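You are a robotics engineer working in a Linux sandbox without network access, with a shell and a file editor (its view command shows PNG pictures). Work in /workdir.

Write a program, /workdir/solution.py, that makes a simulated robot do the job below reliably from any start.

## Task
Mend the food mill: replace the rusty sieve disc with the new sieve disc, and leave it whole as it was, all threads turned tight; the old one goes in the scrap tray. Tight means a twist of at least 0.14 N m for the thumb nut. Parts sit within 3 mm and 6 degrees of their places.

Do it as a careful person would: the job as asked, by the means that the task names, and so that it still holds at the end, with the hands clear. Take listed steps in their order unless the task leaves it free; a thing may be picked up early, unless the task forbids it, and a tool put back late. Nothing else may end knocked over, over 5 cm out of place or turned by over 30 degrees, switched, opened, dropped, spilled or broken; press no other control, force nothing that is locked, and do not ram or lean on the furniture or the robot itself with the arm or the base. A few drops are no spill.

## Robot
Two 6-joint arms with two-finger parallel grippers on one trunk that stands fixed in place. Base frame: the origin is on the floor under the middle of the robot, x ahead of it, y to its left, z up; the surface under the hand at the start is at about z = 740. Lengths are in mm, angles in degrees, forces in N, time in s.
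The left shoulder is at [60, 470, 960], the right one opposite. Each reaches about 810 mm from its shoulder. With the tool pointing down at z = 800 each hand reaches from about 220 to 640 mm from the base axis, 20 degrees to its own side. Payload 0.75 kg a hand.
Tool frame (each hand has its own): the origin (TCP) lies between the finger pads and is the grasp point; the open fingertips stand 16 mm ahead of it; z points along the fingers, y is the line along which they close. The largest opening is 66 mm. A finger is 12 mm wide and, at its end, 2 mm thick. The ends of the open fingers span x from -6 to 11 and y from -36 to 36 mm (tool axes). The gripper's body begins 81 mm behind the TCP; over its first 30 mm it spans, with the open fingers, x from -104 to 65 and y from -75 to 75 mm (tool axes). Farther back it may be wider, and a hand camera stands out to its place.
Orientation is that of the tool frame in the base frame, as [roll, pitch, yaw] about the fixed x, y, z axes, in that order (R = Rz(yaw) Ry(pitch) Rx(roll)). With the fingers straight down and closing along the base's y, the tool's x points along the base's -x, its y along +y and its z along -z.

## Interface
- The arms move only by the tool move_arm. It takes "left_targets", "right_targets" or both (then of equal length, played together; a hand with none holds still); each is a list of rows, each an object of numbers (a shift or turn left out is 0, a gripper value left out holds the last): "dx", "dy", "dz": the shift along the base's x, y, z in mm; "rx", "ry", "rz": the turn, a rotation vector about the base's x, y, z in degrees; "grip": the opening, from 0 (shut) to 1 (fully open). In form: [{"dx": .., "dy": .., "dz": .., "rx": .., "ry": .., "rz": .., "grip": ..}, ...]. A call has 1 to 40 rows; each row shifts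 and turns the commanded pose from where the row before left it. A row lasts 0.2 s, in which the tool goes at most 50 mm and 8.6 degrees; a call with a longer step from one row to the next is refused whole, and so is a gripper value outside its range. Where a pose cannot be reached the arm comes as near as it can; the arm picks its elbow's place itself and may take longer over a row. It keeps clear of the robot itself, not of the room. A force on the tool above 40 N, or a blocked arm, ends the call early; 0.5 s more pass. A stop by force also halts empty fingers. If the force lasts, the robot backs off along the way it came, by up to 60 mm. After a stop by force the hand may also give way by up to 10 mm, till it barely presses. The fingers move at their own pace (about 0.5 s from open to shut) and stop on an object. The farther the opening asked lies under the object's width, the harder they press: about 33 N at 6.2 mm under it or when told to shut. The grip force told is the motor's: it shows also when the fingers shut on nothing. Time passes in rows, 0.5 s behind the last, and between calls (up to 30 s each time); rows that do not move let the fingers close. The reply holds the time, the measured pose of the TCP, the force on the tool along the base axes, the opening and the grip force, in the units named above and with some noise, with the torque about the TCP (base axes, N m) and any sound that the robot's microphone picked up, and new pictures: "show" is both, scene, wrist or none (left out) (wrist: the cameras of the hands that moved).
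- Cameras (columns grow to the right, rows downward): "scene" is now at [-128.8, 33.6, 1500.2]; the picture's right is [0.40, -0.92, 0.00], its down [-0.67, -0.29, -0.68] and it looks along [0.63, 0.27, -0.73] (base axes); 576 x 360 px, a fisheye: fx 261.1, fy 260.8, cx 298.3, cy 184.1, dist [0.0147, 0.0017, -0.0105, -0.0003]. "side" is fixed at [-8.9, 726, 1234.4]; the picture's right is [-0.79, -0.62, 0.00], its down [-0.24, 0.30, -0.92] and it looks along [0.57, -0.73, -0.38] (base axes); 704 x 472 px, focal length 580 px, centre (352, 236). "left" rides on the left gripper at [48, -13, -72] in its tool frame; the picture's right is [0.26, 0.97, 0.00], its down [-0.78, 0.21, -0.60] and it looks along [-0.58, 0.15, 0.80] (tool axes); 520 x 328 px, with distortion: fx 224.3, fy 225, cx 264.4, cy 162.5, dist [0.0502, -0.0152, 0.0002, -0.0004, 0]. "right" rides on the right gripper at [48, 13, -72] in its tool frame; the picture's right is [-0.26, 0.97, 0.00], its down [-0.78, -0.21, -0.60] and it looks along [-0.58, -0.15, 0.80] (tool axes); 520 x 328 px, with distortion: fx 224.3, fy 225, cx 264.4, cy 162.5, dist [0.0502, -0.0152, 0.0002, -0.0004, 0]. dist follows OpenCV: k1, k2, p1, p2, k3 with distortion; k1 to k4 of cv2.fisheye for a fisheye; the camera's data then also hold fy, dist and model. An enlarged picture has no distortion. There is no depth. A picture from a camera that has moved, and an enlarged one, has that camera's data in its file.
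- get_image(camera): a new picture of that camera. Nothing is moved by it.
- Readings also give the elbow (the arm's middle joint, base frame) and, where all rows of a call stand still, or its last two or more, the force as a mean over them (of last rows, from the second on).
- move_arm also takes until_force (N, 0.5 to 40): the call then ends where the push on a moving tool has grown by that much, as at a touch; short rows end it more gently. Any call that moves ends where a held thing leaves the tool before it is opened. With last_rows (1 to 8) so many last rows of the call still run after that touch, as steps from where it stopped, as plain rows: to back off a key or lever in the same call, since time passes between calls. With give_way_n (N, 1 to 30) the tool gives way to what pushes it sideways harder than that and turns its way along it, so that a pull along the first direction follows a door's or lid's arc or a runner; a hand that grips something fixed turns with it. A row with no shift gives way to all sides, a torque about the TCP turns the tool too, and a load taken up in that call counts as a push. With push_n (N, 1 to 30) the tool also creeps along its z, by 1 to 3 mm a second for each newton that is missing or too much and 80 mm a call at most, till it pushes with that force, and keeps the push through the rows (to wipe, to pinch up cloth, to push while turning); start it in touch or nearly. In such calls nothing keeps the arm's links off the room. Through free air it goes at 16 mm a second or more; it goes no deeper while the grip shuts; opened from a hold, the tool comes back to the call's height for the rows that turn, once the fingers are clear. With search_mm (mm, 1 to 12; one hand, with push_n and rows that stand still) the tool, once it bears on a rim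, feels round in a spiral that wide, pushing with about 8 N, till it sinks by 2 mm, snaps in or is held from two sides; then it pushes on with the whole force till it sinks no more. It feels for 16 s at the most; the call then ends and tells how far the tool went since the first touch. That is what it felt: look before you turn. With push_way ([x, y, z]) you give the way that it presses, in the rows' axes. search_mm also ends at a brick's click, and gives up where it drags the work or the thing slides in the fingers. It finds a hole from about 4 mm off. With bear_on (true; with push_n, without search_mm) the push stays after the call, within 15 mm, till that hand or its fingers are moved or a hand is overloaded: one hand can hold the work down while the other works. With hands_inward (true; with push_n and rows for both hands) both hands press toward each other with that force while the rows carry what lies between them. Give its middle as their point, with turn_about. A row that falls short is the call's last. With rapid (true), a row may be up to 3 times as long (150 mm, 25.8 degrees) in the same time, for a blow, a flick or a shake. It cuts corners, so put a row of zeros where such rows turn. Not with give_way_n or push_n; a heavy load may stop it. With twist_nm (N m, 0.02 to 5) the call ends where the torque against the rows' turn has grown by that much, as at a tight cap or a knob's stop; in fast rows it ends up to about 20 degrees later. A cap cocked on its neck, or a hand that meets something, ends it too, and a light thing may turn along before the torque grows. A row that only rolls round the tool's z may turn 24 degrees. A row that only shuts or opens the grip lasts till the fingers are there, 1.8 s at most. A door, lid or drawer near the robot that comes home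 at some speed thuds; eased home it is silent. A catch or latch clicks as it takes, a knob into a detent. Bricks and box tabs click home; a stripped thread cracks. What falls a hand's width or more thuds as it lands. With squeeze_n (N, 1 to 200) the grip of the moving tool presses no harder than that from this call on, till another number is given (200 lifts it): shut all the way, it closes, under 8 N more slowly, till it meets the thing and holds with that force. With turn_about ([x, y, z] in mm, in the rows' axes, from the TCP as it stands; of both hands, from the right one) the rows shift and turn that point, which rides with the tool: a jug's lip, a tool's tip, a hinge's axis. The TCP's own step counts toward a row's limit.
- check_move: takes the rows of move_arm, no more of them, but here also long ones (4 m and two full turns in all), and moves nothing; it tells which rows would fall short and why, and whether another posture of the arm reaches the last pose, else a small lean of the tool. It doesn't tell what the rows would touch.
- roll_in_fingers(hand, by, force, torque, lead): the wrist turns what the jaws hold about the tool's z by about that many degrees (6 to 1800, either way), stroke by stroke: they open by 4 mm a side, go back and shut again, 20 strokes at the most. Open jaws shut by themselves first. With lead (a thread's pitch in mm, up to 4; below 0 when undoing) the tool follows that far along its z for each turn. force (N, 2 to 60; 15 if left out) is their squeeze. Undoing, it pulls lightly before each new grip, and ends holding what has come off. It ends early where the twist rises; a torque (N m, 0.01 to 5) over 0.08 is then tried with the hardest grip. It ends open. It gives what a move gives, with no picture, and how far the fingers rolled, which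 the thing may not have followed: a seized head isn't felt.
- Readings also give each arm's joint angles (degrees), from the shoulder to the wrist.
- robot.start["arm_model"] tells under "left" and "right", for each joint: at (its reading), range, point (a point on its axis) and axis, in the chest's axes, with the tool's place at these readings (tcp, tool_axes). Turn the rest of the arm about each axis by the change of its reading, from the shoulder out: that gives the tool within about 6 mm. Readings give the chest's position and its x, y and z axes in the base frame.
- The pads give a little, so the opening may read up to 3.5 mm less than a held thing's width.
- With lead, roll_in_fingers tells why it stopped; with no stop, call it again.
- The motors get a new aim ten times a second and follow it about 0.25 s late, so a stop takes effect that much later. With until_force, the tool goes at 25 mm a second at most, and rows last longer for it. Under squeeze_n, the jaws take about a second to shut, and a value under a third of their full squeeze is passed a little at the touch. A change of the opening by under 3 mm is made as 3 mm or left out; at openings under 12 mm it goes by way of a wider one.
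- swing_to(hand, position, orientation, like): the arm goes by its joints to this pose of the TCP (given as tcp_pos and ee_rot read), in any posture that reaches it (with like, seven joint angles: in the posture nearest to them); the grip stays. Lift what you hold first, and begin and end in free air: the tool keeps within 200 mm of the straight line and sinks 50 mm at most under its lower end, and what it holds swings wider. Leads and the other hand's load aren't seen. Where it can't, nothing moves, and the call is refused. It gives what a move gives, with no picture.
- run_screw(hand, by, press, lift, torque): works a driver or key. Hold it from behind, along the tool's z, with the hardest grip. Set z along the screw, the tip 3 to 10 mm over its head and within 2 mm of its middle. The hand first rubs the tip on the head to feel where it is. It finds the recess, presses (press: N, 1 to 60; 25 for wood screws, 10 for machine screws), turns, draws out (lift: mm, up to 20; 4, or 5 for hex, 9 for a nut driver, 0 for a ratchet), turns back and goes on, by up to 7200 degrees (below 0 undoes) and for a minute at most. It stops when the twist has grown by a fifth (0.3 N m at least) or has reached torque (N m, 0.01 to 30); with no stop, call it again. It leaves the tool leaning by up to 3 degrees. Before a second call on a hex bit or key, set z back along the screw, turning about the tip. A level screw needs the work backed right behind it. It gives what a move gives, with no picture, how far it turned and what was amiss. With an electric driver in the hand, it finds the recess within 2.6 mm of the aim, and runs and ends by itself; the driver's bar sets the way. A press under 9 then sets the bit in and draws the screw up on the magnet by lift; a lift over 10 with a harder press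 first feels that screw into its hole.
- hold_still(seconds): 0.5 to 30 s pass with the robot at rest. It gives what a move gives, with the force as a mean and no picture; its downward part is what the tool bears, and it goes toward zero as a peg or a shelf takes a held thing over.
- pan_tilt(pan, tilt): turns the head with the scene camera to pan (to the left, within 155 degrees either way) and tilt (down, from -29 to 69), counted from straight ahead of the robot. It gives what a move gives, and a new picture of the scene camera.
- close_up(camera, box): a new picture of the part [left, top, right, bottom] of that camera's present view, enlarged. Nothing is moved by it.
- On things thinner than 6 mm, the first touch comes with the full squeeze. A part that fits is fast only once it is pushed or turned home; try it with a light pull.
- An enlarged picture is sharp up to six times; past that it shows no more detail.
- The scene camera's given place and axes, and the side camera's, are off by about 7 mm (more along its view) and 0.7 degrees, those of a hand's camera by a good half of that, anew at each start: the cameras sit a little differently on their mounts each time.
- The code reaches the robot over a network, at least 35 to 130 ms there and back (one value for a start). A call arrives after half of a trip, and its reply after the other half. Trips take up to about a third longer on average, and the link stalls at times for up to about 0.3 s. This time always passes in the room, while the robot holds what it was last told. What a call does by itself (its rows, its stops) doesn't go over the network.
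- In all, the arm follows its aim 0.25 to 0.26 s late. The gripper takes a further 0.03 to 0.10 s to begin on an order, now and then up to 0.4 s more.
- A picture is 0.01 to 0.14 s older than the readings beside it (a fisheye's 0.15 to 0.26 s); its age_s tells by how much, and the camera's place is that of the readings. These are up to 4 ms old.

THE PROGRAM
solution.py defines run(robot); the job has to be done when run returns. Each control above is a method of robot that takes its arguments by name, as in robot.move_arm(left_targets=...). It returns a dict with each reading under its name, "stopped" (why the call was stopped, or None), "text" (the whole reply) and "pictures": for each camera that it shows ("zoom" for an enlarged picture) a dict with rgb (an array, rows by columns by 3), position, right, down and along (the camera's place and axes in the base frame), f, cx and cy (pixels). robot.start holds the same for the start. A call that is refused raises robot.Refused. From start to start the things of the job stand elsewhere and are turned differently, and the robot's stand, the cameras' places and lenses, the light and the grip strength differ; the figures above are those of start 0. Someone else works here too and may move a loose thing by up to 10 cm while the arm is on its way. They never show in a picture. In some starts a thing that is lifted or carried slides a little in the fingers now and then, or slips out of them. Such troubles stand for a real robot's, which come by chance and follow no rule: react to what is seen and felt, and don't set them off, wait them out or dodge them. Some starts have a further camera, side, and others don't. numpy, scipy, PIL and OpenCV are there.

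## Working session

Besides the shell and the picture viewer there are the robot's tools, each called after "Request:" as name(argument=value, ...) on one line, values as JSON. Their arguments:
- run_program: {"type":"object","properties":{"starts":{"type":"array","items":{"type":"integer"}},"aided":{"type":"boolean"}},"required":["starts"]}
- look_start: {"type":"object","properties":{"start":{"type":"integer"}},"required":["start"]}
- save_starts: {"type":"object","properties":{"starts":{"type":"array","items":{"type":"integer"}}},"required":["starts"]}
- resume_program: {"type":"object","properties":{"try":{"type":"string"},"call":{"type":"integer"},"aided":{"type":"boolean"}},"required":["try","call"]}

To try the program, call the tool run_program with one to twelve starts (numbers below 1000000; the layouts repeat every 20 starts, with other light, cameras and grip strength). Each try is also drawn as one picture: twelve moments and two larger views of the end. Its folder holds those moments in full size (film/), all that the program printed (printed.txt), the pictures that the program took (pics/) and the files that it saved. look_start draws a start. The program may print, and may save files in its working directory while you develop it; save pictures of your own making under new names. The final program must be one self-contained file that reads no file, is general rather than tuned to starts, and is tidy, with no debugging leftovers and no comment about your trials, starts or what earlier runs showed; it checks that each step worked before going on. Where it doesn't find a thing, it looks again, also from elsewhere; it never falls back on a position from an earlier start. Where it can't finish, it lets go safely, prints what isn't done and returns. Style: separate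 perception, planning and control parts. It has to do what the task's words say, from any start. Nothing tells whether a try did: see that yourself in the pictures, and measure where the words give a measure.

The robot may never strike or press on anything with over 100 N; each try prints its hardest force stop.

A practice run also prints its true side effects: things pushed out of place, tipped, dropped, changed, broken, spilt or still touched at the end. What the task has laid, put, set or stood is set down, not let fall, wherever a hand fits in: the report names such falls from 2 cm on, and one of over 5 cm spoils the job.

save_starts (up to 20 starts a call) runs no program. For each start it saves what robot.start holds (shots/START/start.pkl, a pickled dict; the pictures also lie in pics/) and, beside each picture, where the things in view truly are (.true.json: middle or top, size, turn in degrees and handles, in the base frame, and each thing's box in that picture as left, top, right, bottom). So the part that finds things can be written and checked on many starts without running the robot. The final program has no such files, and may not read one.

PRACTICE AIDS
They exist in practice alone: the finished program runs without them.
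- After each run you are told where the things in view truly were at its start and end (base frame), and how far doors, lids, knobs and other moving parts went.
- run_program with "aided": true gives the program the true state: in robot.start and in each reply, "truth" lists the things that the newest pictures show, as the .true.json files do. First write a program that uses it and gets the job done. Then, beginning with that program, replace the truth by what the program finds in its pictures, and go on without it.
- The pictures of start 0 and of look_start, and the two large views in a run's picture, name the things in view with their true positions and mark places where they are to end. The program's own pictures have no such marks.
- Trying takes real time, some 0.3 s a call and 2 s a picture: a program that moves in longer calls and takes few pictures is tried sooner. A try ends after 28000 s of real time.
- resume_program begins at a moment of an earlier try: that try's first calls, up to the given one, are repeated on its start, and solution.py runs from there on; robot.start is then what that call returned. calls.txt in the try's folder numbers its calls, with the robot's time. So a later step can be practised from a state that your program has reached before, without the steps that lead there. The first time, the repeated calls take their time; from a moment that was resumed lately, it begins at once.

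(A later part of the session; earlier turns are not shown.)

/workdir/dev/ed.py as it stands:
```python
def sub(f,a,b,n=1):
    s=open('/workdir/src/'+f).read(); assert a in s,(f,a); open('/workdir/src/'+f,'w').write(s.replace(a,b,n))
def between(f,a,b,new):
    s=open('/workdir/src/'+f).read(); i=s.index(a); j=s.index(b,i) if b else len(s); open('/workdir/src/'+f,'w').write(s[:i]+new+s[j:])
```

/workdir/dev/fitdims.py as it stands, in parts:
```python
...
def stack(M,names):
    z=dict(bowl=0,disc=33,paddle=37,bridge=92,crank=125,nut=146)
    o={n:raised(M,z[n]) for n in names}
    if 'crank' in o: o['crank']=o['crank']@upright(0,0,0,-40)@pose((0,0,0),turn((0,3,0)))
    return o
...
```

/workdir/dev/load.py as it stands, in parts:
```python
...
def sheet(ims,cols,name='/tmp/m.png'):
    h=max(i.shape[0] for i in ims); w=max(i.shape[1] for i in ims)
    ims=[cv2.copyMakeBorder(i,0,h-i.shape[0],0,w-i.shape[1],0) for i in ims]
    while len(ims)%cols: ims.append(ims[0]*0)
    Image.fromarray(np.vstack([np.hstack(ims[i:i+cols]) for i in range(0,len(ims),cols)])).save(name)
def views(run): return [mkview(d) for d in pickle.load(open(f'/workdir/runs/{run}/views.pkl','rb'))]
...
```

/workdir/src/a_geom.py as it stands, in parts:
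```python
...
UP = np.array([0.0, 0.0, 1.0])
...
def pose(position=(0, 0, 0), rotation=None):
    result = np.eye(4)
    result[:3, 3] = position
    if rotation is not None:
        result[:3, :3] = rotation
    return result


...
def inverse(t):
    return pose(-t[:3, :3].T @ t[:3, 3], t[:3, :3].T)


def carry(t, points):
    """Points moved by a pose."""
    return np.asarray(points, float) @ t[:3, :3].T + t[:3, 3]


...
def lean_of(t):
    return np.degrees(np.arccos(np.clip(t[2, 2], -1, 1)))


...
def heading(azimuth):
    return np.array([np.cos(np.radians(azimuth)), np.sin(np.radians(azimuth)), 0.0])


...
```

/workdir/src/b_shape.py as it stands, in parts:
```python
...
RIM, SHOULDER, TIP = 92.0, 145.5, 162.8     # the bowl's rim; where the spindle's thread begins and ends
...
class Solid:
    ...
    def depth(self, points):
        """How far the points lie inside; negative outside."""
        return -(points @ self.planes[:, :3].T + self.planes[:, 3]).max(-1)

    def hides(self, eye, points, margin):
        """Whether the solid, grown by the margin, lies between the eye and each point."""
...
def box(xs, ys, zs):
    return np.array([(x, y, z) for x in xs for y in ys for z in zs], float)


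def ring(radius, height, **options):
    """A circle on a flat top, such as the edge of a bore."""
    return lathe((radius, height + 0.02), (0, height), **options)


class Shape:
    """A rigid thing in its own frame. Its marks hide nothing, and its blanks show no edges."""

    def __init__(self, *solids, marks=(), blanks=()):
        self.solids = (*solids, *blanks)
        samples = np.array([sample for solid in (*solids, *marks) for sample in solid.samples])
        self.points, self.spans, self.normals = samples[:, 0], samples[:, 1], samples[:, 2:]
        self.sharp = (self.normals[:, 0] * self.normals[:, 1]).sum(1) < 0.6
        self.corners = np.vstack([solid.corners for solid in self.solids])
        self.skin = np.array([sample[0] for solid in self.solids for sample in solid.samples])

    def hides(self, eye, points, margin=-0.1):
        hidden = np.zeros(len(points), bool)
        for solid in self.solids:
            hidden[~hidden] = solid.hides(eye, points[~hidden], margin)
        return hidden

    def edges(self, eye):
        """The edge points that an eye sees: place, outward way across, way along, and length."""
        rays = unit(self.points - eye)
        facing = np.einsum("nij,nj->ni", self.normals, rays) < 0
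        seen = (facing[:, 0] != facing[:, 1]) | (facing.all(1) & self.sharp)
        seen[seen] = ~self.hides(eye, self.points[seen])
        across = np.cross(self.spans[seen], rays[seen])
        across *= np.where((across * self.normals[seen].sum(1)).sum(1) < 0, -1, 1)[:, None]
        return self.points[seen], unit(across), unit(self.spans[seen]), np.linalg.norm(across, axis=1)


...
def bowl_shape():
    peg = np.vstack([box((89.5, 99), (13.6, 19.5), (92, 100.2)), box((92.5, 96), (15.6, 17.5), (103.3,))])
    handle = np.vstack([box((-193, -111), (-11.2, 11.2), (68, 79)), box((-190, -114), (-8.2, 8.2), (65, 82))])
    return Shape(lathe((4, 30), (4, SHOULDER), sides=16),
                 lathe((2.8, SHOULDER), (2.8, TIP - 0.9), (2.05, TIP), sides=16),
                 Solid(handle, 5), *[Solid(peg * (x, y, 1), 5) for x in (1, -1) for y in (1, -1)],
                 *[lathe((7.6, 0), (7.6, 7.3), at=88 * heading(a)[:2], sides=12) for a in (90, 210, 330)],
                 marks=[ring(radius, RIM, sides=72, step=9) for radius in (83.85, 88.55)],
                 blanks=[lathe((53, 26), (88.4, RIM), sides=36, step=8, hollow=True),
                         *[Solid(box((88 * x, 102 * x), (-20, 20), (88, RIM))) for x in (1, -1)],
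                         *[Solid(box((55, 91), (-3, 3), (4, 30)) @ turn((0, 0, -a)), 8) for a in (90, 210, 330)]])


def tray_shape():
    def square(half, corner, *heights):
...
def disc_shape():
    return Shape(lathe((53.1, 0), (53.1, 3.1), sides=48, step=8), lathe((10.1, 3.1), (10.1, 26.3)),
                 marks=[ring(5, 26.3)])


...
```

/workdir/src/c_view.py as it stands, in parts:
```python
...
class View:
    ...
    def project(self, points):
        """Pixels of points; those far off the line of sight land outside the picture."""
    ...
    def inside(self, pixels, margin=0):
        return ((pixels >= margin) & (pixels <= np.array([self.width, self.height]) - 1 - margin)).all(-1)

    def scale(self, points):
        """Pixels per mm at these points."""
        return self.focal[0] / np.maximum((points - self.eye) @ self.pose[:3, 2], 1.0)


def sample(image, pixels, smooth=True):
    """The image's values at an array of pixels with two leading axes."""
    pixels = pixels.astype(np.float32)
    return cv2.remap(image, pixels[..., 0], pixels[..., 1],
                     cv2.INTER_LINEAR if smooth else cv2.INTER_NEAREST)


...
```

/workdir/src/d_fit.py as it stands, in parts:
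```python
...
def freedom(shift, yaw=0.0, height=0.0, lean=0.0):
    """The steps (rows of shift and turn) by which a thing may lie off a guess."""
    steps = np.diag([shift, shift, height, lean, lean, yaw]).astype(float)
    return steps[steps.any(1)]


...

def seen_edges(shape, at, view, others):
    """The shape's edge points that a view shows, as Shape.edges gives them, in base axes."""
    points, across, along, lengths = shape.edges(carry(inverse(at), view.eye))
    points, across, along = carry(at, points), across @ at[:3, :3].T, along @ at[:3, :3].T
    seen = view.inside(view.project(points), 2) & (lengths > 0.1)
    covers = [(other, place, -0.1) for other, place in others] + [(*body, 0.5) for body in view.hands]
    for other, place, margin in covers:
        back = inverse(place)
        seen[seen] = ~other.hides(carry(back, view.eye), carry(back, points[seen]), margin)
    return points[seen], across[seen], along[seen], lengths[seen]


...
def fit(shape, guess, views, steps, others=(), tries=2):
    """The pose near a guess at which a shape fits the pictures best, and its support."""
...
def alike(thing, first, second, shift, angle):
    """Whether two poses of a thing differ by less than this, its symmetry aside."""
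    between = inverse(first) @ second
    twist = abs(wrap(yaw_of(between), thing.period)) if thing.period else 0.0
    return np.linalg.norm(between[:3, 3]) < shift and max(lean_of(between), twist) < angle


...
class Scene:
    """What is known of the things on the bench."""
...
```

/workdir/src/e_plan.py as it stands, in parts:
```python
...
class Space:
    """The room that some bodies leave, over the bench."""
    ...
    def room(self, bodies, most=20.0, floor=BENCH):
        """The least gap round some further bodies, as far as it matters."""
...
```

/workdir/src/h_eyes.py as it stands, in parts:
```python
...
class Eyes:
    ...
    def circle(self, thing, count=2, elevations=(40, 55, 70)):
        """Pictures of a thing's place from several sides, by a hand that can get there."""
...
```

Request:
run_program(starts=[9,10,11,12,13,14], aided=true)

```text
start 9: the program ran to its end; ended at 846 s after 390 calls; force stops 0; side effects: none; picture: runs/033_start9/film.png
truly, at the start (base frame, mm): food mill bowl middle [413.0, 56.0, 821.0], turned -91.0 degrees; sieve disc middle [423.0, -216.0, 753.0], turned 178.0 degrees; mill paddle middle [408.0, -2.0, 821.0], turned -91.0 degrees; mill bridge middle [408.0, 9.0, 843.0], turned -91.0 degrees; mill crank middle [390.0, -12.0, 883.0], turned -131.0 degrees; thumb nut middle [408.0, 9.0, 894.0], turned -91.0 degrees; rusty sieve disc middle [408.0, 9.0, 786.0], turned -91.0 degrees; scrap tray top [425.0, 295.0, 744.0], turned -90.0 degrees; scrap tray middle [425.0, 295.0, 752.0], turned -90.0 degrees; leaflet middle [664.0, 68.0, 873.0], turned -85.0 degrees
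truly, at the end (base frame, mm): food mill bowl middle [392.0, 57.0, 821.0], turned -93.0 degrees; sieve disc middle [423.0, -216.0, 753.0], turned 178.0 degrees; mill paddle middle [276.0, -161.0, 784.0], turned -115.0 degrees; mill bridge middle [467.0, -372.0, 751.0], turned -167.0 degrees; mill crank middle [344.0, 12.0, 800.0], turned -53.0 degrees; thumb nut middle [350.0, 36.0, 787.0], turned 100.0 degrees; rusty sieve disc middle [386.0, 11.0, 786.0], turned -93.0 degrees; scrap tray top [425.0, 295.0, 744.0], turned -90.0 degrees; scrap tray middle [425.0, 295.0, 752.0], turned -90.0 degrees; leaflet middle [664.0, 68.0, 873.0], turned -85.0 degrees
nut  T: paddle [385, 0, 821] y-94.0 t1; crank [368, -12, 883] y-127.0 t4; nut [342, 41, 804] y105.0 t54
crank  T: paddle [385, -1, 821] y-96.0 t1; crank [347, 7, 805] y-58.0 t91; nut [339, 39, 802] y90.0 t52
nobridge  T: paddle [384, -1, 821] y-97.0 t1; crank [347, 7, 805] y-58.0 t91; nut [339, 39, 802] y90.0 t53
nopaddle  T: paddle [276, -161, 784] y-115.0 t0; crank [344, 12, 800] y-53.0 t91; nut [350, 36, 787] y100.0 t37

start 10: the program ran to its end; ended at 636 s after 298 calls; force stops 0; side effects: none; picture: runs/033_start10/film.png
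truly, at the start (base frame, mm): food mill bowl middle [419.0, -95.0, 821.0], turned -130.0 degrees; sieve disc middle [506.0, -428.0, 753.0], turned -37.0 degrees; mill paddle middle [379.0, -137.0, 821.0], turned -130.0 degrees; mill bridge middle [386.0, -128.0, 843.0], turned -130.0 degrees; mill crank middle [358.0, -133.0, 883.0], turned -169.0 degrees; thumb nut middle [386.0, -128.0, 894.0], turned -130.0 degrees; rusty sieve disc middle [386.0, -128.0, 786.0], turned -130.0 degrees; scrap tray top [525.0, 195.0, 744.0], turned -90.0 degrees; scrap tray middle [525.0, 195.0, 752.0], turned -90.0 degrees
truly, at the end (base frame, mm): food mill bowl middle [414.0, -97.0, 821.0], turned -128.0 degrees; sieve disc middle [506.0, -428.0, 753.0], turned -37.0 degrees; mill paddle middle [361.0, -479.0, 784.0], turned 118.0 degrees; mill bridge middle [385.0, -326.0, 751.0], turned -155.0 degrees; mill crank middle [335.0, -138.0, 806.0], turned 37.0 degrees; thumb nut middle [362.0, -97.0, 786.0], turned -92.0 degrees; rusty sieve disc middle [382.0, -131.0, 786.0], turned -128.0 degrees; scrap tray top [525.0, 195.0, 744.0], turned -90.0 degrees; scrap tray middle [525.0, 195.0, 752.0], turned -90.0 degrees; leaflet middle [744.0, -36.0, 873.0], turned -82.0 degrees
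nut  T: paddle [374, -139, 821] y-141.0 t0; crank [354, -138, 883] y-166.0 t4; nut [362, -103, 786] y-119.0 t35
crank  T: paddle [374, -139, 821] y-141.0 t0; crank [336, -142, 849] y165.0 t48; nut [362, -103, 786] y-119.0 t35
nobridge  T: paddle [372, -139, 821] y-146.0 t0; crank [335, -138, 806] y36.0 t92; nut [362, -96, 786] y-90.0 t37
nopaddle  T: paddle [361, -479, 784] y118.0 t0; crank [335, -138, 806] y37.0 t92; nut [362, -97, 786] y-92.0 t37

start 11: the program ran to its end; ended at 614 s after 282 calls; force stops 0; side effects: none; picture: runs/033_start11/film.png
truly, at the start (base frame, mm): food mill bowl middle [352.0, -77.0, 821.0], turned -41.0 degrees; sieve disc middle [502.0, -418.0, 753.0], turned 37.0 degrees; mill paddle middle [394.0, -118.0, 821.0], turned -41.0 degrees; mill bridge middle [385.0, -110.0, 843.0], turned -41.0 degrees; mill crank middle [389.0, -138.0, 883.0], turned -81.0 degrees; thumb nut middle [385.0, -110.0, 894.0], turned -41.0 degrees; rusty sieve disc middle [385.0, -110.0, 786.0], turned -41.0 degrees; scrap tray top [525.0, 195.0, 744.0], turned -90.0 degrees; scrap tray middle [525.0, 195.0, 752.0], turned -90.0 degrees
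truly, at the end (base frame, mm): food mill bowl middle [353.0, -79.0, 821.0], turned -43.0 degrees; sieve disc middle [502.0, -418.0, 753.0], turned 37.0 degrees; mill paddle middle [366.0, -489.0, 784.0], turned -82.0 degrees; mill bridge middle [380.0, -317.0, 751.0], turned 26.0 degrees; mill crank middle [376.0, -138.0, 794.0], turned -9.0 degrees; thumb nut middle [373.0, -135.0, 786.0], turned -69.0 degrees; rusty sieve disc middle [384.0, -114.0, 786.0], turned -43.0 degrees; scrap tray top [525.0, 195.0, 744.0], turned -90.0 degrees; scrap tray middle [525.0, 195.0, 752.0], turned -90.0 degrees
nut  T: paddle [392, -121, 821] y-43.0 t0; crank [390, -141, 883] y-79.0 t4; nut [375, -135, 786] y-64.0 t35
crank  T: paddle [393, -121, 821] y-41.0 t0; crank [370, -141, 794] y-24.0 t125; nut [373, -135, 786] y-70.0 t33
nobridge  T: paddle [393, -121, 821] y-42.0 t0; crank [370, -141, 794] y-24.0 t125; nut [373, -135, 786] y-70.0 t33
nopaddle  T: paddle [366, -489, 784] y-82.0 t0; crank [376, -138, 794] y-9.0 t87; nut [373, -135, 786] y-69.0 t34

start 12: the program ran to its end; ended at 614 s after 289 calls; force stops 0; side effects: none; picture: runs/033_start12/film.png
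truly, at the start (base frame, mm): food mill bowl middle [342.0, -88.0, 821.0], turned -76.0 degrees; sieve disc middle [408.0, -370.0, 753.0], turned 19.0 degrees; mill paddle middle [352.0, -145.0, 821.0], turned -76.0 degrees; mill bridge middle [349.0, -134.0, 843.0], turned -76.0 degrees; mill crank middle [337.0, -159.0, 883.0], turned -116.0 degrees; thumb nut middle [349.0, -134.0, 894.0], turned -76.0 degrees; rusty sieve disc middle [349.0, -134.0, 786.0], turned -76.0 degrees; scrap tray top [425.0, 195.0, 744.0], turned -90.0 degrees; scrap tray middle [425.0, 195.0, 752.0], turned -90.0 degrees; leaflet middle [659.0, -172.0, 873.0], turned -88.0 degrees
truly, at the end (base frame, mm): food mill bowl middle [342.0, -88.0, 821.0], turned -76.0 degrees; sieve disc middle [408.0, -370.0, 753.0], turned 19.0 degrees; mill paddle middle [280.0, -317.0, 784.0], turned -107.0 degrees; mill bridge middle [481.0, -532.0, 751.0], turned 153.0 degrees; mill crank middle [303.0, -139.0, 804.0], turned -95.0 degrees; thumb nut middle [326.0, -166.0, 789.0], turned -67.0 degrees; rusty sieve disc middle [349.0, -134.0, 786.0], turned -76.0 degrees; scrap tray top [425.0, 195.0, 744.0], turned -90.0 degrees; scrap tray middle [425.0, 195.0, 752.0], turned -90.0 degrees; leaflet middle [659.0, -172.0, 873.0], turned -88.0 degrees
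nut  T: paddle [351, -146, 821] y-76.0 t0; crank [337, -160, 883] y-114.0 t4; nut [325, -172, 790] y-60.0 t90
crank  T: paddle [347, -146, 821] y-103.0 t0; crank [311, -137, 810] y-79.0 t30; nut [323, -166, 789] y-61.0 t90
nobridge  T: paddle [347, -146, 821] y-103.0 t0; crank [311, -137, 810] y-79.0 t30; nut [323, -166, 789] y-61.0 t90
nopaddle  T: paddle [280, -317, 784] y-107.0 t0; crank [303, -139, 804] y-95.0 t49; nut [326, -166, 789] y-67.0 t90

start 13: the program ran to its end; ended at 649 s after 305 calls; force stops 0; side effects: none; picture: runs/033_start13/film.png
truly, at the start (base frame, mm): food mill bowl middle [421.0, -58.0, 821.0], turned -93.0 degrees; sieve disc middle [334.0, -361.0, 753.0], turned -35.0 degrees; mill paddle middle [414.0, -116.0, 821.0], turned -93.0 degrees; mill bridge middle [415.0, -105.0, 843.0], turned -93.0 degrees; mill crank middle [395.0, -126.0, 883.0], turned -133.0 degrees; thumb nut middle [415.0, -105.0, 894.0], turned -93.0 degrees; rusty sieve disc middle [415.0, -105.0, 786.0], turned -93.0 degrees; scrap tray top [425.0, 195.0, 744.0], turned -90.0 degrees; scrap tray middle [425.0, 195.0, 752.0], turned -90.0 degrees; leaflet middle [676.0, -83.0, 873.0], turned -88.0 degrees
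truly, at the end (base frame, mm): food mill bowl middle [420.0, -60.0, 821.0], turned -93.0 degrees; sieve disc middle [334.0, -361.0, 753.0], turned -35.0 degrees; mill paddle middle [500.0, -508.0, 784.0], turned -115.0 degrees; mill bridge middle [481.0, -315.0, 751.0], turned -118.0 degrees; mill crank middle [348.0, -134.0, 821.0], turned -126.0 degrees; thumb nut middle [438.0, -111.0, 786.0], turned 72.0 degrees; rusty sieve disc middle [413.0, -107.0, 786.0], turned -93.0 degrees; scrap tray top [425.0, 195.0, 744.0], turned -90.0 degrees; scrap tray middle [425.0, 195.0, 752.0], turned -90.0 degrees; leaflet middle [676.0, -83.0, 873.0], turned -88.0 degrees
nut  T: paddle [413, -118, 821] y-92.0 t0; crank [395, -128, 883] y-130.0 t4; nut [438, -111, 786] y71.0 t35
crank  T: paddle [413, -118, 821] y-92.0 t0; crank [369, -150, 854] y-129.0 t7; nut [438, -111, 786] y71.0 t35
nobridge  T: paddle [412, -119, 821] y-91.0 t0; crank [348, -134, 821] y-126.0 t103; nut [438, -111, 786] y71.0 t35
nopaddle  T: paddle [500, -508, 784] y-115.0 t0; crank [348, -134, 821] y-126.0 t103; nut [438, -111, 786] y72.0 t31

start 14: the program ran to its end; ended at 640 s after 298 calls; force stops 0; side effects: none; picture: runs/033_start14/film.png
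truly, at the start (base frame, mm): food mill bowl middle [437.0, -36.0, 821.0], turned -104.0 degrees; sieve disc middle [412.0, -328.0, 753.0], turned -178.0 degrees; mill paddle middle [419.0, -91.0, 821.0], turned -104.0 degrees; mill bridge middle [422.0, -80.0, 843.0], turned -104.0 degrees; mill crank middle [399.0, -97.0, 883.0], turned -143.0 degrees; thumb nut middle [422.0, -80.0, 894.0], turned -104.0 degrees; rusty sieve disc middle [422.0, -80.0, 786.0], turned -104.0 degrees; scrap tray top [475.0, 245.0, 744.0], turned -90.0 degrees; scrap tray middle [475.0, 245.0, 752.0], turned -90.0 degrees; leaflet middle [714.0, -39.0, 873.0], turned -99.0 degrees
truly, at the end (base frame, mm): food mill bowl middle [432.0, -45.0, 821.0], turned -107.0 degrees; sieve disc middle [412.0, -328.0, 753.0], turned -178.0 degrees; mill paddle middle [555.0, -382.0, 784.0], turned -119.0 degrees; mill bridge middle [483.0, -473.0, 751.0], turned 149.0 degrees; mill crank middle [377.0, -78.0, 798.0], turned -78.0 degrees; thumb nut middle [391.0, -69.0, 783.0], turned -102.0 degrees; rusty sieve disc middle [415.0, -88.0, 786.0], turned -107.0 degrees; scrap tray top [475.0, 245.0, 744.0], turned -90.0 degrees; scrap tray middle [475.0, 245.0, 752.0], turned -90.0 degrees; leaflet middle [714.0, -39.0, 873.0], turned -99.0 degrees
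nut  T: paddle [411, -99, 821] y-107.0 t1; crank [392, -105, 883] y-143.0 t4; nut [390, -80, 789] y-107.0 t59
crank  T: paddle [409, -98, 821] y-123.0 t0; crank [377, -73, 800] y-79.0 t108; nut [389, -73, 786] y-102.0 t31
nobridge  T: paddle [409, -98, 821] y-123.0 t1; crank [377, -73, 800] y-81.0 t107; nut [389, -73, 786] y-102.0 t29
nopaddle  T: paddle [555, -382, 784] y-119.0 t0; crank [377, -78, 798] y-78.0 t103; nut [391, -69, 783] y-102.0 t0
```

```bash
cd /workdir/dev; cat > t_peer0.py <<'EOF'
from load import *
import sys
ims=[]
for s in eval(sys.argv[1]):
    run='033_start%d'%s; vs={v.n:v for v in views(run)}; D=pickle.load(open(f'../runs/{run}/data.pkl','rb'))
    for d in D:
        if d['tag'] not in sys.argv[2].split(','): continue
        b=d['things']['food mill'][0]
        for n in d['views']:
            v=vs[n]; px=v.project(carry(b,[(0,0,60)]))[0]; r=int(100*v.scale(carry(b,[(0,0,60)]))[0])
            M=np.array([[190/r,0,190-px[0]*190/r],[0,190/r,190-px[1]*190/r]]); ims.append(cv2.warpAffine(v.rgb,M,(380,380),flags=cv2.INTER_CUBIC))
        print(s,d['tag'],vs[n].rgb.shape,r)
sheet(ims,4)
EOF
python t_peer0.py "[10,11]" crank,nopaddle
```

```text
10 crank (327, 520, 3) 169
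10 nopaddle (327, 520, 3) 171
11 crank (327, 520, 3) 141
11 nopaddle (327, 520, 3) 143
```

View /tmp/m.png

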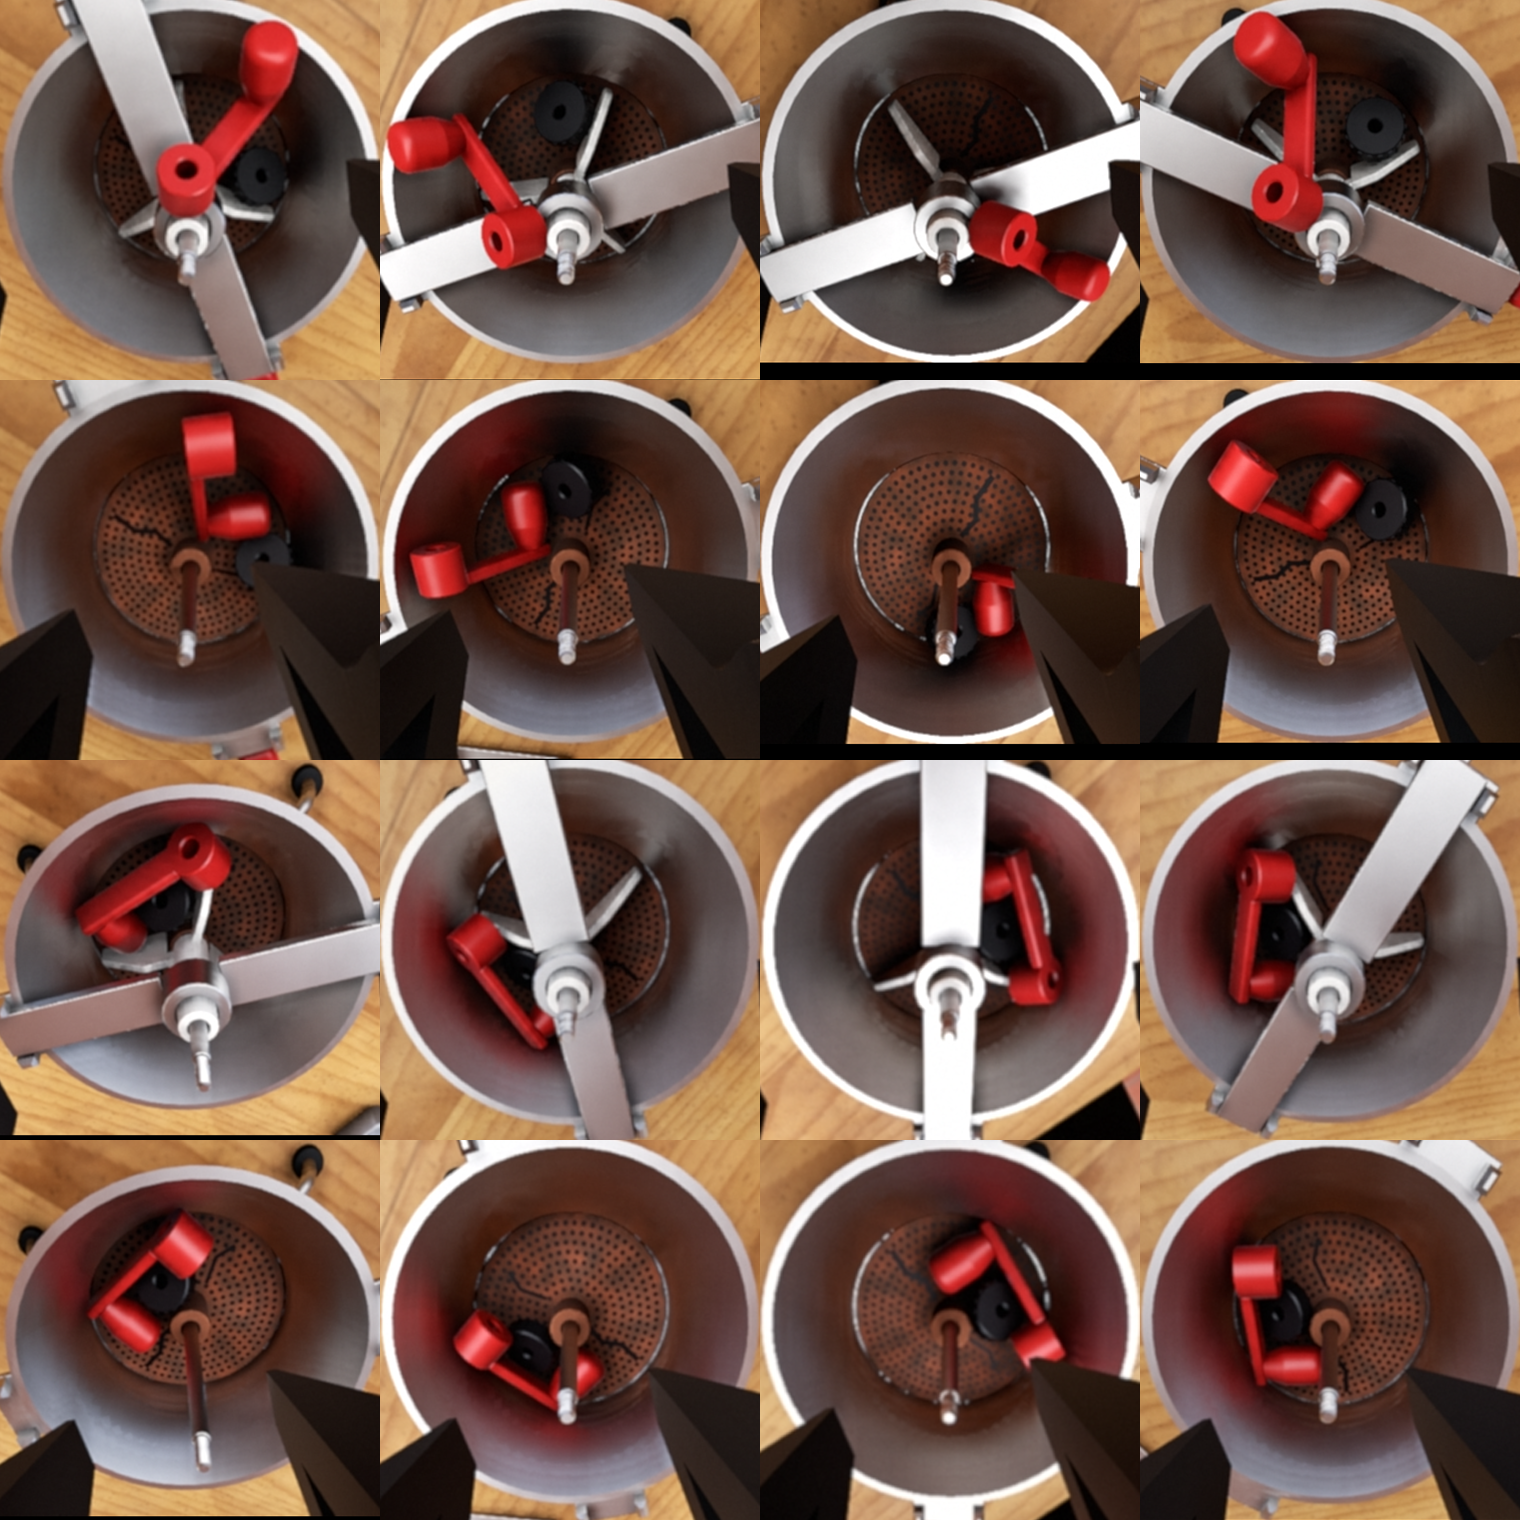

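```bash
cd /workdir/dev; cat > e1.py <<'EOF'
from ed import *
sub('b_shape.py','''        self.skin = np.array([sample[0] for solid in self.solids for sample in solid.samples])
''','''        self.skin = np.vstack([[sample[0] for solid in self.solids for sample in solid.samples], *lining])

    def layer(self, least, most, spacing=3.0):
        """Points on a lattice that lie between two depths inside; negative depths lie outside."""
        points = lattice(self.corners.min(0) + min(least, 0), self.corners.max(0) - min(least, 0), spacing)
        depths = np.max([solid.depth(points) for solid in self.solids], axis=0)
        return points[(depths > least) & (depths < most)]
''')
sub('b_shape.py','''    """A rigid thing in its own frame. Its marks hide nothing, and its blanks show no edges."""

    def __init__(self, *solids, marks=(), blanks=()):''','''    """A rigid thing in its own frame.

    Its marks hide nothing, its blanks show no edges, and its lining is further points to keep clear of.
    """

    def __init__(self, *solids, marks=(), blanks=(), lining=()):''')
sub('b_shape.py','''def ring(radius, height, **options):''','''def lattice(low, high, spacing):
    """Points evenly spread through a box."""
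    axes = [np.arange(a + (b - a) % spacing / 2, b + 1e-6, spacing) for a, b in zip(low, high)]
    return np.stack(np.meshgrid(*axes, indexing="ij"), -1).reshape(-1, 3)


def hoop(radius, height):
    return np.array([radius * heading(a) + height * UP for a in np.linspace(0, 360, int(1.6 * radius))])


def ring(radius, height, **options):''')
sub('b_shape.py','''for a in (90, 210, 330)]])


def tray''','''for a in (90, 210, 330)]],
                 lining=[hoop(83.85 - 0.536 * depth, RIM - depth) for depth in range(0, 60, 4)])


def tray''')
sub('b_shape.py','''                 marks=[ring(5, 26.3)])''','''                 marks=[ring(5, 26.3)], lining=[hoop(radius, 3.1) for radius in range(14, 54, 4)])''')
sub('d_fit.py','''def seen_edges(shape, at, view, others):''','''def in_sight(view, points, others):
    """Which of these points a view shows, past some shapes at their poses and past the hands."""
    seen = view.inside(view.project(points), 2)
    covers = [(other, place, -0.1) for other, place in others] + [(*body, 0.5) for body in view.hands]
    for other, place, margin in covers:
        back = inverse(place)
        seen[seen] = ~other.hides(carry(back, view.eye), carry(back, points[seen]), margin)
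    return seen


def seen_edges(shape, at, view, others):''')
between('d_fit.py','    seen = view.inside(view.project(points), 2) & (lengths > 0.1)','    return points[seen], across[seen]','''    seen = in_sight(view, points, others) & (lengths > 0.1)
''')
EOF
python e1.py; rm e1.py
cat > t_peer1.py <<'EOF'
from load import *
import sys
ims=[]
for s in eval(sys.argv[1]):
    run='033_start%d'%s; vs={v.n:v for v in views(run)}; D=pickle.load(open(f'../runs/{run}/data.pkl','rb'))
    for d in D:
        if d['tag'] not in sys.argv[2].split(','): continue
        b=d['things']['food mill'][0]
        for n in d['views'][:2]:
            v=vs[n]; px=v.project(carry(b,[(0,0,60)]))[0]; r=int(100*v.scale(carry(b,[(0,0,60)]))[0]); K=125
            M=np.array([[K/r,0,K-px[0]*K/r],[0,K/r,K-px[1]*K/r]])
            lv=np.log(cv2.GaussianBlur(v.rgb,(0,0),1.2).astype(np.float32)+4); red=lv[...,0]-lv[...,1]; yel=lv[...,1]-lv[...,2]
            m=np.dstack([np.clip((red-.6)*250,0,255),np.clip((np.log(90)-lv.max(2))*250,0,255)*(red<.12),np.clip((.2-red)*500,0,255)*0]).astype(np.uint8)
            ims+= [cv2.warpAffine(x,M,(2*K,2*K),flags=cv2.INTER_CUBIC) for x in ((255*(v.rgb/255.)**.6).astype(np.uint8),m)]
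sheet(ims,8)
EOF
python t_peer1.py "[9,10,11,12,13,14]" crank,nopaddle
```

```text
(no output)
```

View /tmp/m.png

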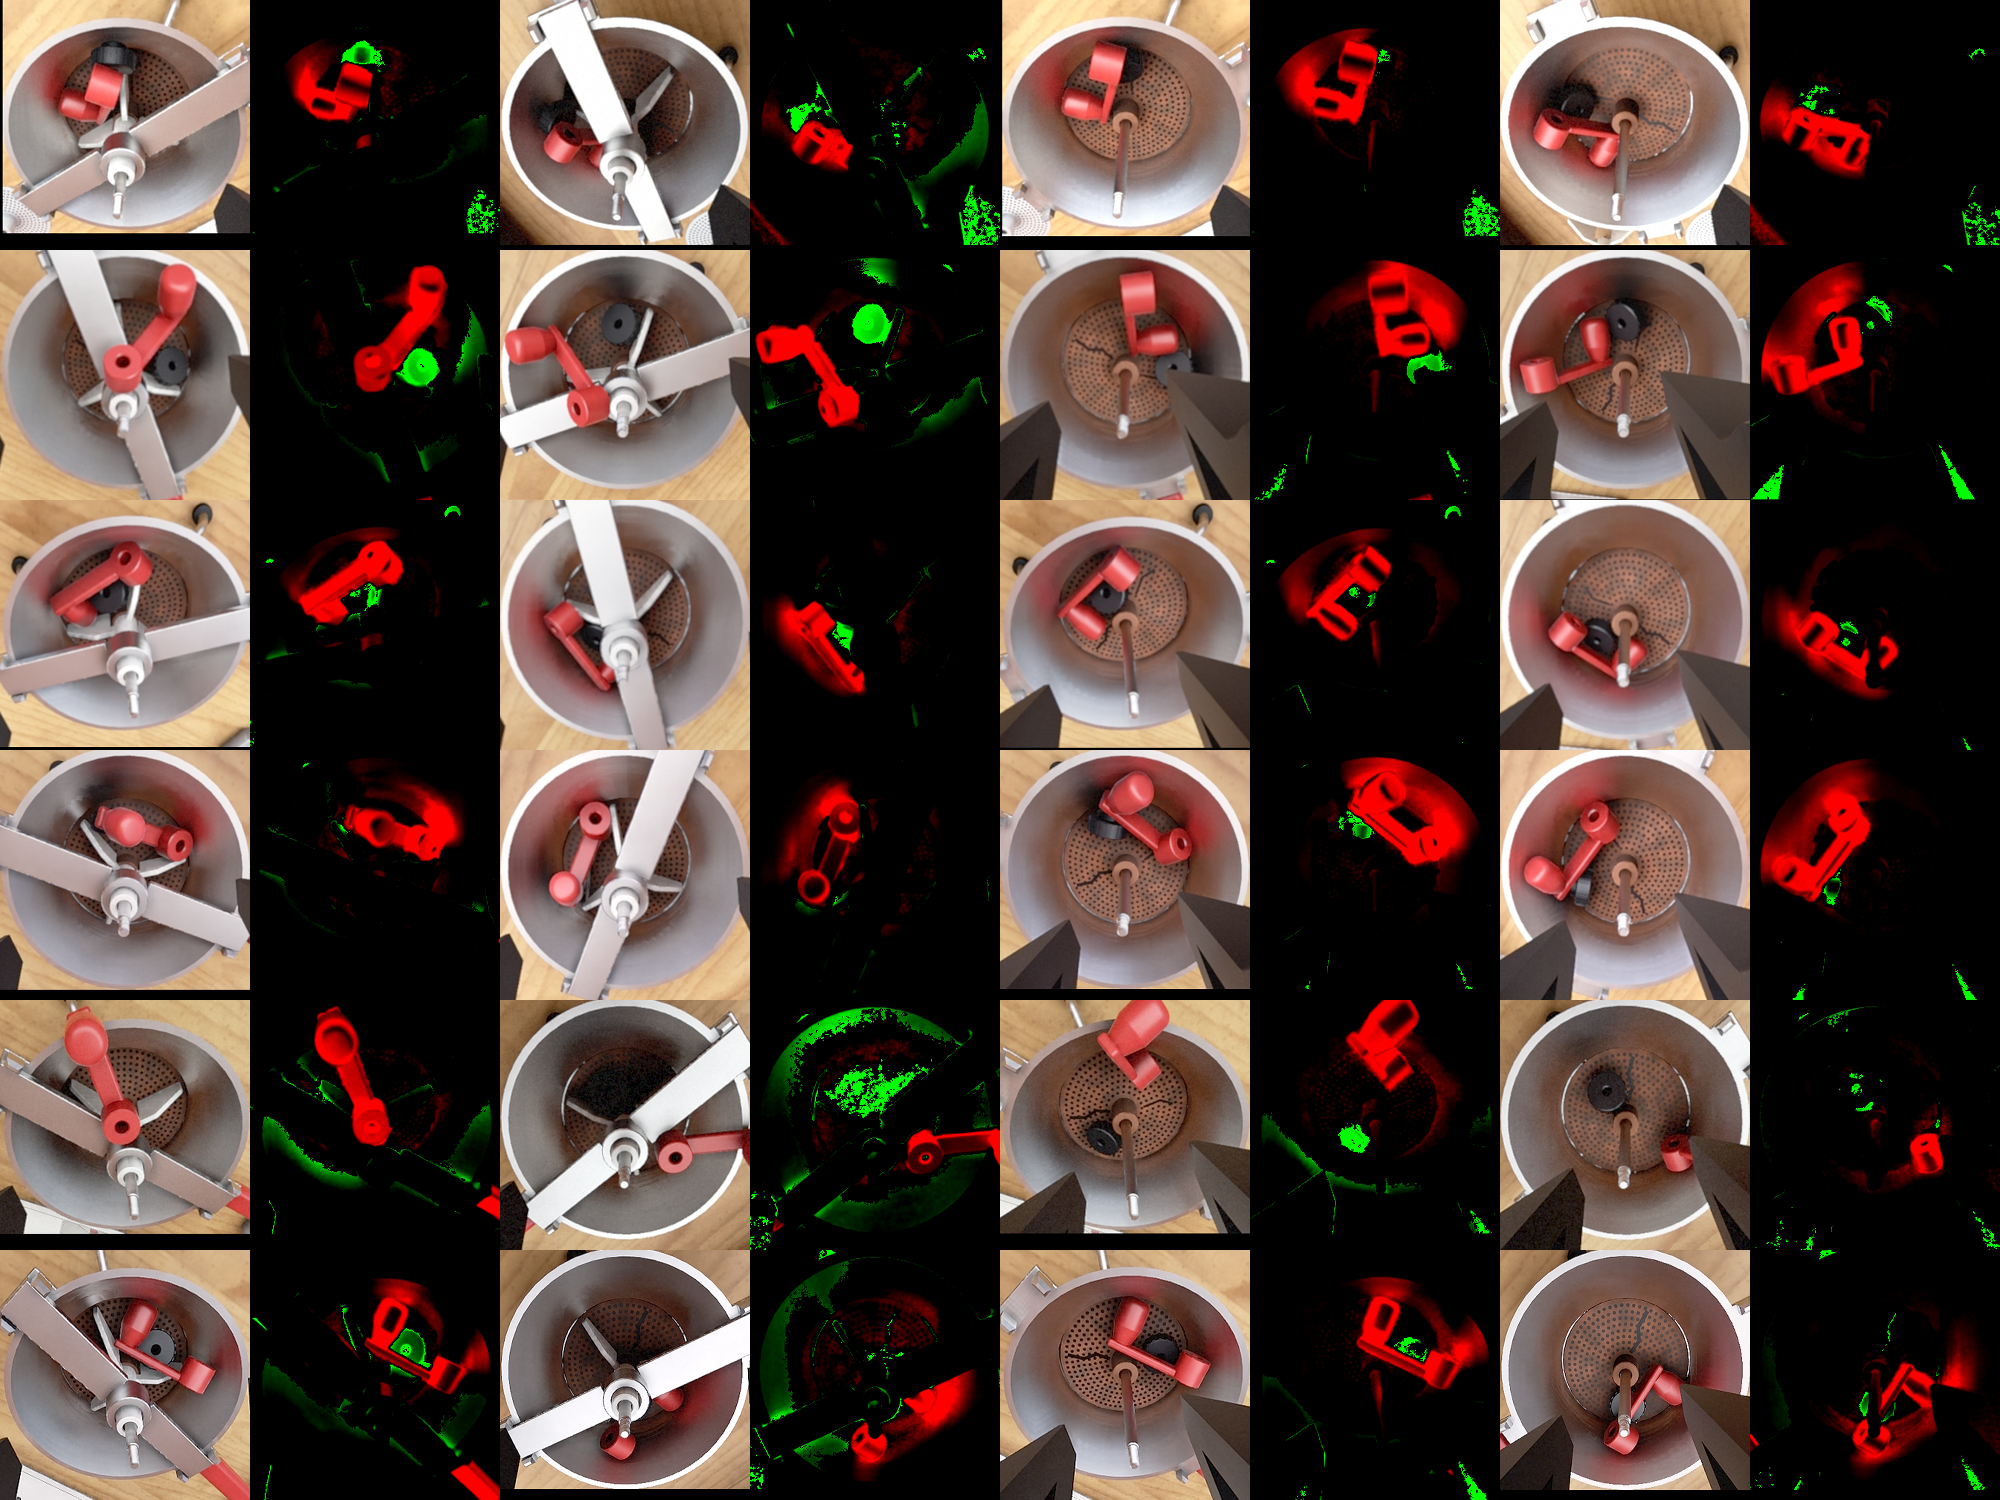

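```bash
cd /workdir/dev; cat > peer_fn.py <<'EOF'
def tint(view, colour):
    """For each pixel, how much it looks like a coloured part against the inside of the bowl: -1 to 1."""
    red, green, blue = cv2.GaussianBlur(view.rgb, (0, 0), 1.3).astype(np.float32).transpose(2, 0, 1) + 4
    if colour == "red":
        return np.clip((red - green - np.abs(green - blue) - 45) / 30, -1, 1)
    return np.clip(np.log(55 / (red + np.maximum(red - blue, 0))) * 3, -1, 1)


def tumbles(part, views, bowl, others, count):
    """Poses in or on the bowl at which a part best fills the space that shows its colour from all sides."""
    spacing, low, high = 3.0, np.array([-120, -120, 30]), np.array([120, 120, 171])
    cells = lattice(low, high, spacing)
    points = carry(bowl, cells)
    tints = np.array([sample(tint(view, part.colour), view.project(points).reshape(81, -1, 2)).ravel() for view in views])
    likely = ((tints > 0).sum(0) >= 2) & ((np.linalg.norm(cells[:, :2], axis=1) < 84 - 0.536 * (RIM - cells[:, 2])) | (cells[:, 2] > RIM))
    if likely.sum() < 20: return []
    evidence = np.full(len(cells), -0.6)
    seen = np.array([in_sight(view, points[likely], others) for view in views])
    t = tints[:, likely]
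    evidence[likely] = np.maximum((np.where(t < 0, 1.5 * t, t) * seen).sum(0) / (seen.sum(0) + 1), -0.6)
    rng = np.random.default_rng(0)
    core, shell = (rng.permutation(points)[:100] for points in (part.shape.layer(0.5, 9, 2), part.shape.layer(-5, -2.5)))
    probes, weights = np.vstack([core, shell]), np.r_[np.full(len(core), 1 / len(core)), np.full(len(shell), -SH / len(shell))]
    volume = evidence.reshape(81, 81, -1)

    def scores(turns, places):
        index = np.rint((probes @ turns.transpose(0, 2, 1) + places[:, None] - low) / spacing).astype(int)
        return volume[tuple(np.clip(index, 0, np.array(volume.shape) - 1).transpose(2, 0, 1))] @ weights

    chance = np.maximum(evidence, 0) ** 2
    if not chance.any(): return []
    middle = core.mean(0); probes = probes - middle
    turns = Rotation.random(20000, rng).as_matrix()
    places = cells[rng.choice(len(cells), len(turns), p=chance / chance.sum())] - np.einsum("nij,nj->ni", turns, probes[rng.integers(len(core), size=len(turns))])
    best = scores(turns, places); keep = np.argsort(-best)[:600]
    turns, places, best = turns[keep], places[keep], best[keep]
    for size in np.geomspace(1, 0.2, 50):
        new_turns = Rotation.from_rotvec(rng.normal(0, 0.25 * size, (len(best), 3))).as_matrix() @ turns
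        new_places = places + rng.normal(0, 4 * size, places.shape)
        new = scores(new_turns, new_places); better = new > best
        turns[better], places[better], best[better] = new_turns[better], new_places[better], new[better]
    chosen = []
    for i in np.argsort(-best):
        at = bowl @ pose(places[i], turns[i]) @ pose(-middle)
        if len(chosen) < count and best[i] > best.max() - 0.4 and not any(alike(part, at, other, 8, 20) for other, _ in chosen):
            chosen.append((at, best[i]))
    return chosen
SH=0.4
EOF
cat > t_peer2.py <<'EOF'
from load import *
import sys
exec(open('peer_fn.py').read())
ims=[]; name=sys.argv[3]
for s in eval(sys.argv[1]):
    run='033_start%d'%s; vs={v.n:v for v in views(run)}; D=pickle.load(open(f'../runs/{run}/data.pkl','rb'))
    for d in D:
        if d['tag'] not in sys.argv[2].split(','): continue
        sc=Scene()
        for t in sc.things: t.pose,t.in_mill=d['things'][t.name]
        part=getattr(sc,name); V=[vs[n] for n in d['views']]; b=sc.bowl.pose; t0=time.time()
        others=[t.placed for t in sc.things if t.pose is not None and (t.in_mill or t is sc.bowl) and t is not part]
        if name=='nut' and d['tag']!='nut':
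            try: others.append((sc.crank.shape,pickle.load(open('/tmp/crank_%d_%s.pkl'%(s,d['tag']),'rb'))))
            except FileNotFoundError: pass
        c=tumbles(part,V,b,others,8); t1=time.time(); sp=Space(others)
        r=[(*fit(part.shape,at,V,freedom(4,12*bool(part.period) or 12,4,12),others,1),e) for at,e in c]
        r=[(at,su,e,sp.room([(part.shape,at)],5,0)) for at,su,e in r]
        r.sort(key=lambda x:-x[1]); T=d['truth']['mill crank' if name=='crank' else 'thumb nut']
        print(s,d['tag'],'%.1fs %.1fs'%(t1-t0,time.time()-t1),'truth',T['centre'],T.get('tilt'),' | '.join('%s l%.0f s%.2f e%.2f r%.1f'%(carry(at,(part.shape.corners.min(0)+part.shape.corners.max(0))/2).round(),lean_of(at),su,e,ro) for at,su,e,ro in r[:3]))
        if not r: continue
        pickle.dump(r[0][0],open('/tmp/%s_%d_%s.pkl'%(name,s,d['tag']),'wb'))
        for v in V[:2]:
            px=v.project(carry(r[0][0],[(28*(name=='crank'),0,10)]))[0]; rr=int((60 if name=='crank' else 35)*v.scale(carry(b,[(0,0,60)]))[0]); K=110;k=K/rr
            im=cv2.warpAffine((255*(v.rgb/255.)**.6).astype(np.uint8),np.array([[k,0,K-px[0]*k],[0,k,K-px[1]*k]]),(2*K,2*K),flags=cv2.INTER_CUBIC)
            for x in (v.project(seen_edges(part.shape,r[0][0],v,others)[0])-px)*k+K: cv2.circle(im,tuple(np.round(x*16).astype(int)),14,(0,255,0),-1,cv2.LINE_AA,4)
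            ims.append(im)
sheet(ims,6)
EOF
timeout 550 python t_peer2.py "[9,10,11,12,13,14]" crank,nobridge,nopaddle crank
```

```text
9 crank 1.1s 1.2s truth [347.0, 7.0, 805.0] 91 [348.   1. 806.] l92 s0.52 e0.70 r-0.5 | [348.   1. 806.] l93 s0.51 e0.72 r-0.8 | [352.   4. 806.] l123 s0.23 e0.71 r-3.6
9 nobridge 1.0s 1.1s truth [347.0, 7.0, 805.0] 91 [349.  -1. 806.] l92 s0.54 e0.72 r-0.5 | [351.  -3. 810.] l93 s0.25 e0.72 r0.1 | [350.   2. 813.] l87 s0.24 e0.69 r1.0
9 nopaddle 1.0s 1.2s truth [344.0, 12.0, 800.0] 91 [345.   6. 800.] l90 s0.55 e0.72 r-0.8 | [345.   6. 800.] l91 s0.55 e0.71 r-1.2 | [347.   8. 804.] l100 s0.27 e0.67 r0.6
10 crank 1.0s 1.3s truth [336.0, -142.0, 849.0] 48 [ 331. -136.  849.] l46 s0.49 e0.77 r-1.3 | [ 331. -136.  850.] l47 s0.47 e0.74 r-0.0 | [ 331. -136.  850.] l48 s0.47 e0.74 r0.0
10 nobridge 0.9s 1.1s truth [335.0, -138.0, 806.0] 92 [ 330. -133.  806.] l92 s0.46 e0.74 r-0.6 | [ 330. -132.  808.] l93 s0.44 e0.80 r0.7 | [ 330. -132.  806.] l86 s0.32 e0.70 r-1.3
10 nopaddle 0.9s 1.0s truth [335.0, -138.0, 806.0] 92 [ 330. -132.  807.] l92 s0.52 e0.80 r-0.7 | [ 329. -132.  807.] l91 s0.51 e0.76 r-0.2 | [ 328. -134.  803.] l94 s0.37 e0.68 r-4.8
11 crank 1.1s 1.1s truth [370.0, -141.0, 794.0] 125 [ 366. -146.  793.] l136 s0.39 e0.72 r-1.6 | [ 366. -156.  789.] l164 s0.25 e0.71 r-5.9 | [ 366. -150.  799.] l6 s0.23 e0.68 r-2.5
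11 nobridge 1.0s 1.1s truth [370.0, -141.0, 794.0] 125 [ 368. -143.  800.] l114 s0.36 e0.72 r2.0 | [ 367. -145.  793.] l134 s0.35 e0.71 r-2.9 | [ 364. -147.  795.] l149 s0.25 e0.72 r-4.0
11 nopaddle 0.9s 1.1s truth [376.0, -138.0, 794.0] 87 [ 374. -141.  794.] l90 s0.43 e0.73 r0.0 | [ 374. -141.  796.] l91 s0.39 e0.76 r-0.1 | [ 374. -140.  798.] l79 s0.36 e0.77 r0.7
12 crank 1.0s 1.1s truth [311.0, -137.0, 810.0] 30 [ 306. -130.  811.] l31 s0.56 e0.70 r-7.2 | [ 307. -131.  806.] l19 s0.39 e0.69 r-5.8 | [ 306. -130.  816.] l24 s0.37 e0.71 r-5.9
12 nobridge 0.9s 1.1s truth [311.0, -137.0, 810.0] 30 [ 306. -130.  811.] l31 s0.55 e0.67 r-6.8 | [ 306. -130.  816.] l31 s0.42 e0.72 r-8.1 | [ 306. -130.  815.] l25 s0.37 e0.75 r-6.3
12 nopaddle 1.0s 0.9s truth [303.0, -139.0, 804.0] 49 [ 299. -132.  804.] l45 s0.58 e0.69 r-1.1 | [ 298. -132.  805.] l49 s0.53 e0.72 r-0.1 | [ 309. -135.  798.] l7 s0.26 e0.72 r-0.8
13 crank 0.9s 1.0s truth [369.0, -150.0, 854.0] 7 [ 370. -152.  854.] l7 s0.63 e0.67 r0.0 | [ 370. -152.  853.] l6 s0.61 e0.64 r-1.1 | [ 368. -154.  855.] l22 s0.32 e0.63 r4.2
13 nobridge 0.7s 1.3s truth [348.0, -134.0, 821.0] 103 [ 349. -136.  822.] l103 s0.59 e0.80 r0.0 | [ 349. -136.  822.] l104 s0.59 e0.67 r-0.3 | [ 349. -136.  822.] l102 s0.57 e0.80 r-0.3
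13 nopaddle 0.8s 1.2s truth [348.0, -134.0, 821.0] 103 [ 350. -136.  822.] l103 s0.55 e0.82 r-0.0 | [ 349. -136.  821.] l101 s0.55 e0.77 r-0.4 | [ 350. -133.  824.] l106 s0.35 e0.73 r-0.2
14 crank 0.8s 1.2s truth [377.0, -73.0, 800.0] 108 [378. -81. 806.] l114 s0.49 e0.74 r-0.9 | [378. -80. 803.] l103 s0.47 e0.75 r-0.9 | [380. -78. 803.] l49 s0.22 e0.71 r-5.9
14 nobridge 0.9s 1.2s truth [377.0, -73.0, 800.0] 107 [380. -78. 801.] l108 s0.60 e0.75 r-1.7 | [380. -78. 801.] l111 s0.58 e0.77 r-1.3 | [394. -77. 803.] l148 s0.27 e0.74 r-3.9
14 nopaddle 0.8s 1.2s truth [377.0, -78.0, 798.0] 103 [380. -83. 799.] l105 s0.57 e0.77 r-1.4 | [380. -84. 802.] l116 s0.42 e0.74 r-1.5 | [380. -85. 802.] l74 s0.27 e0.74 r-0.8
```

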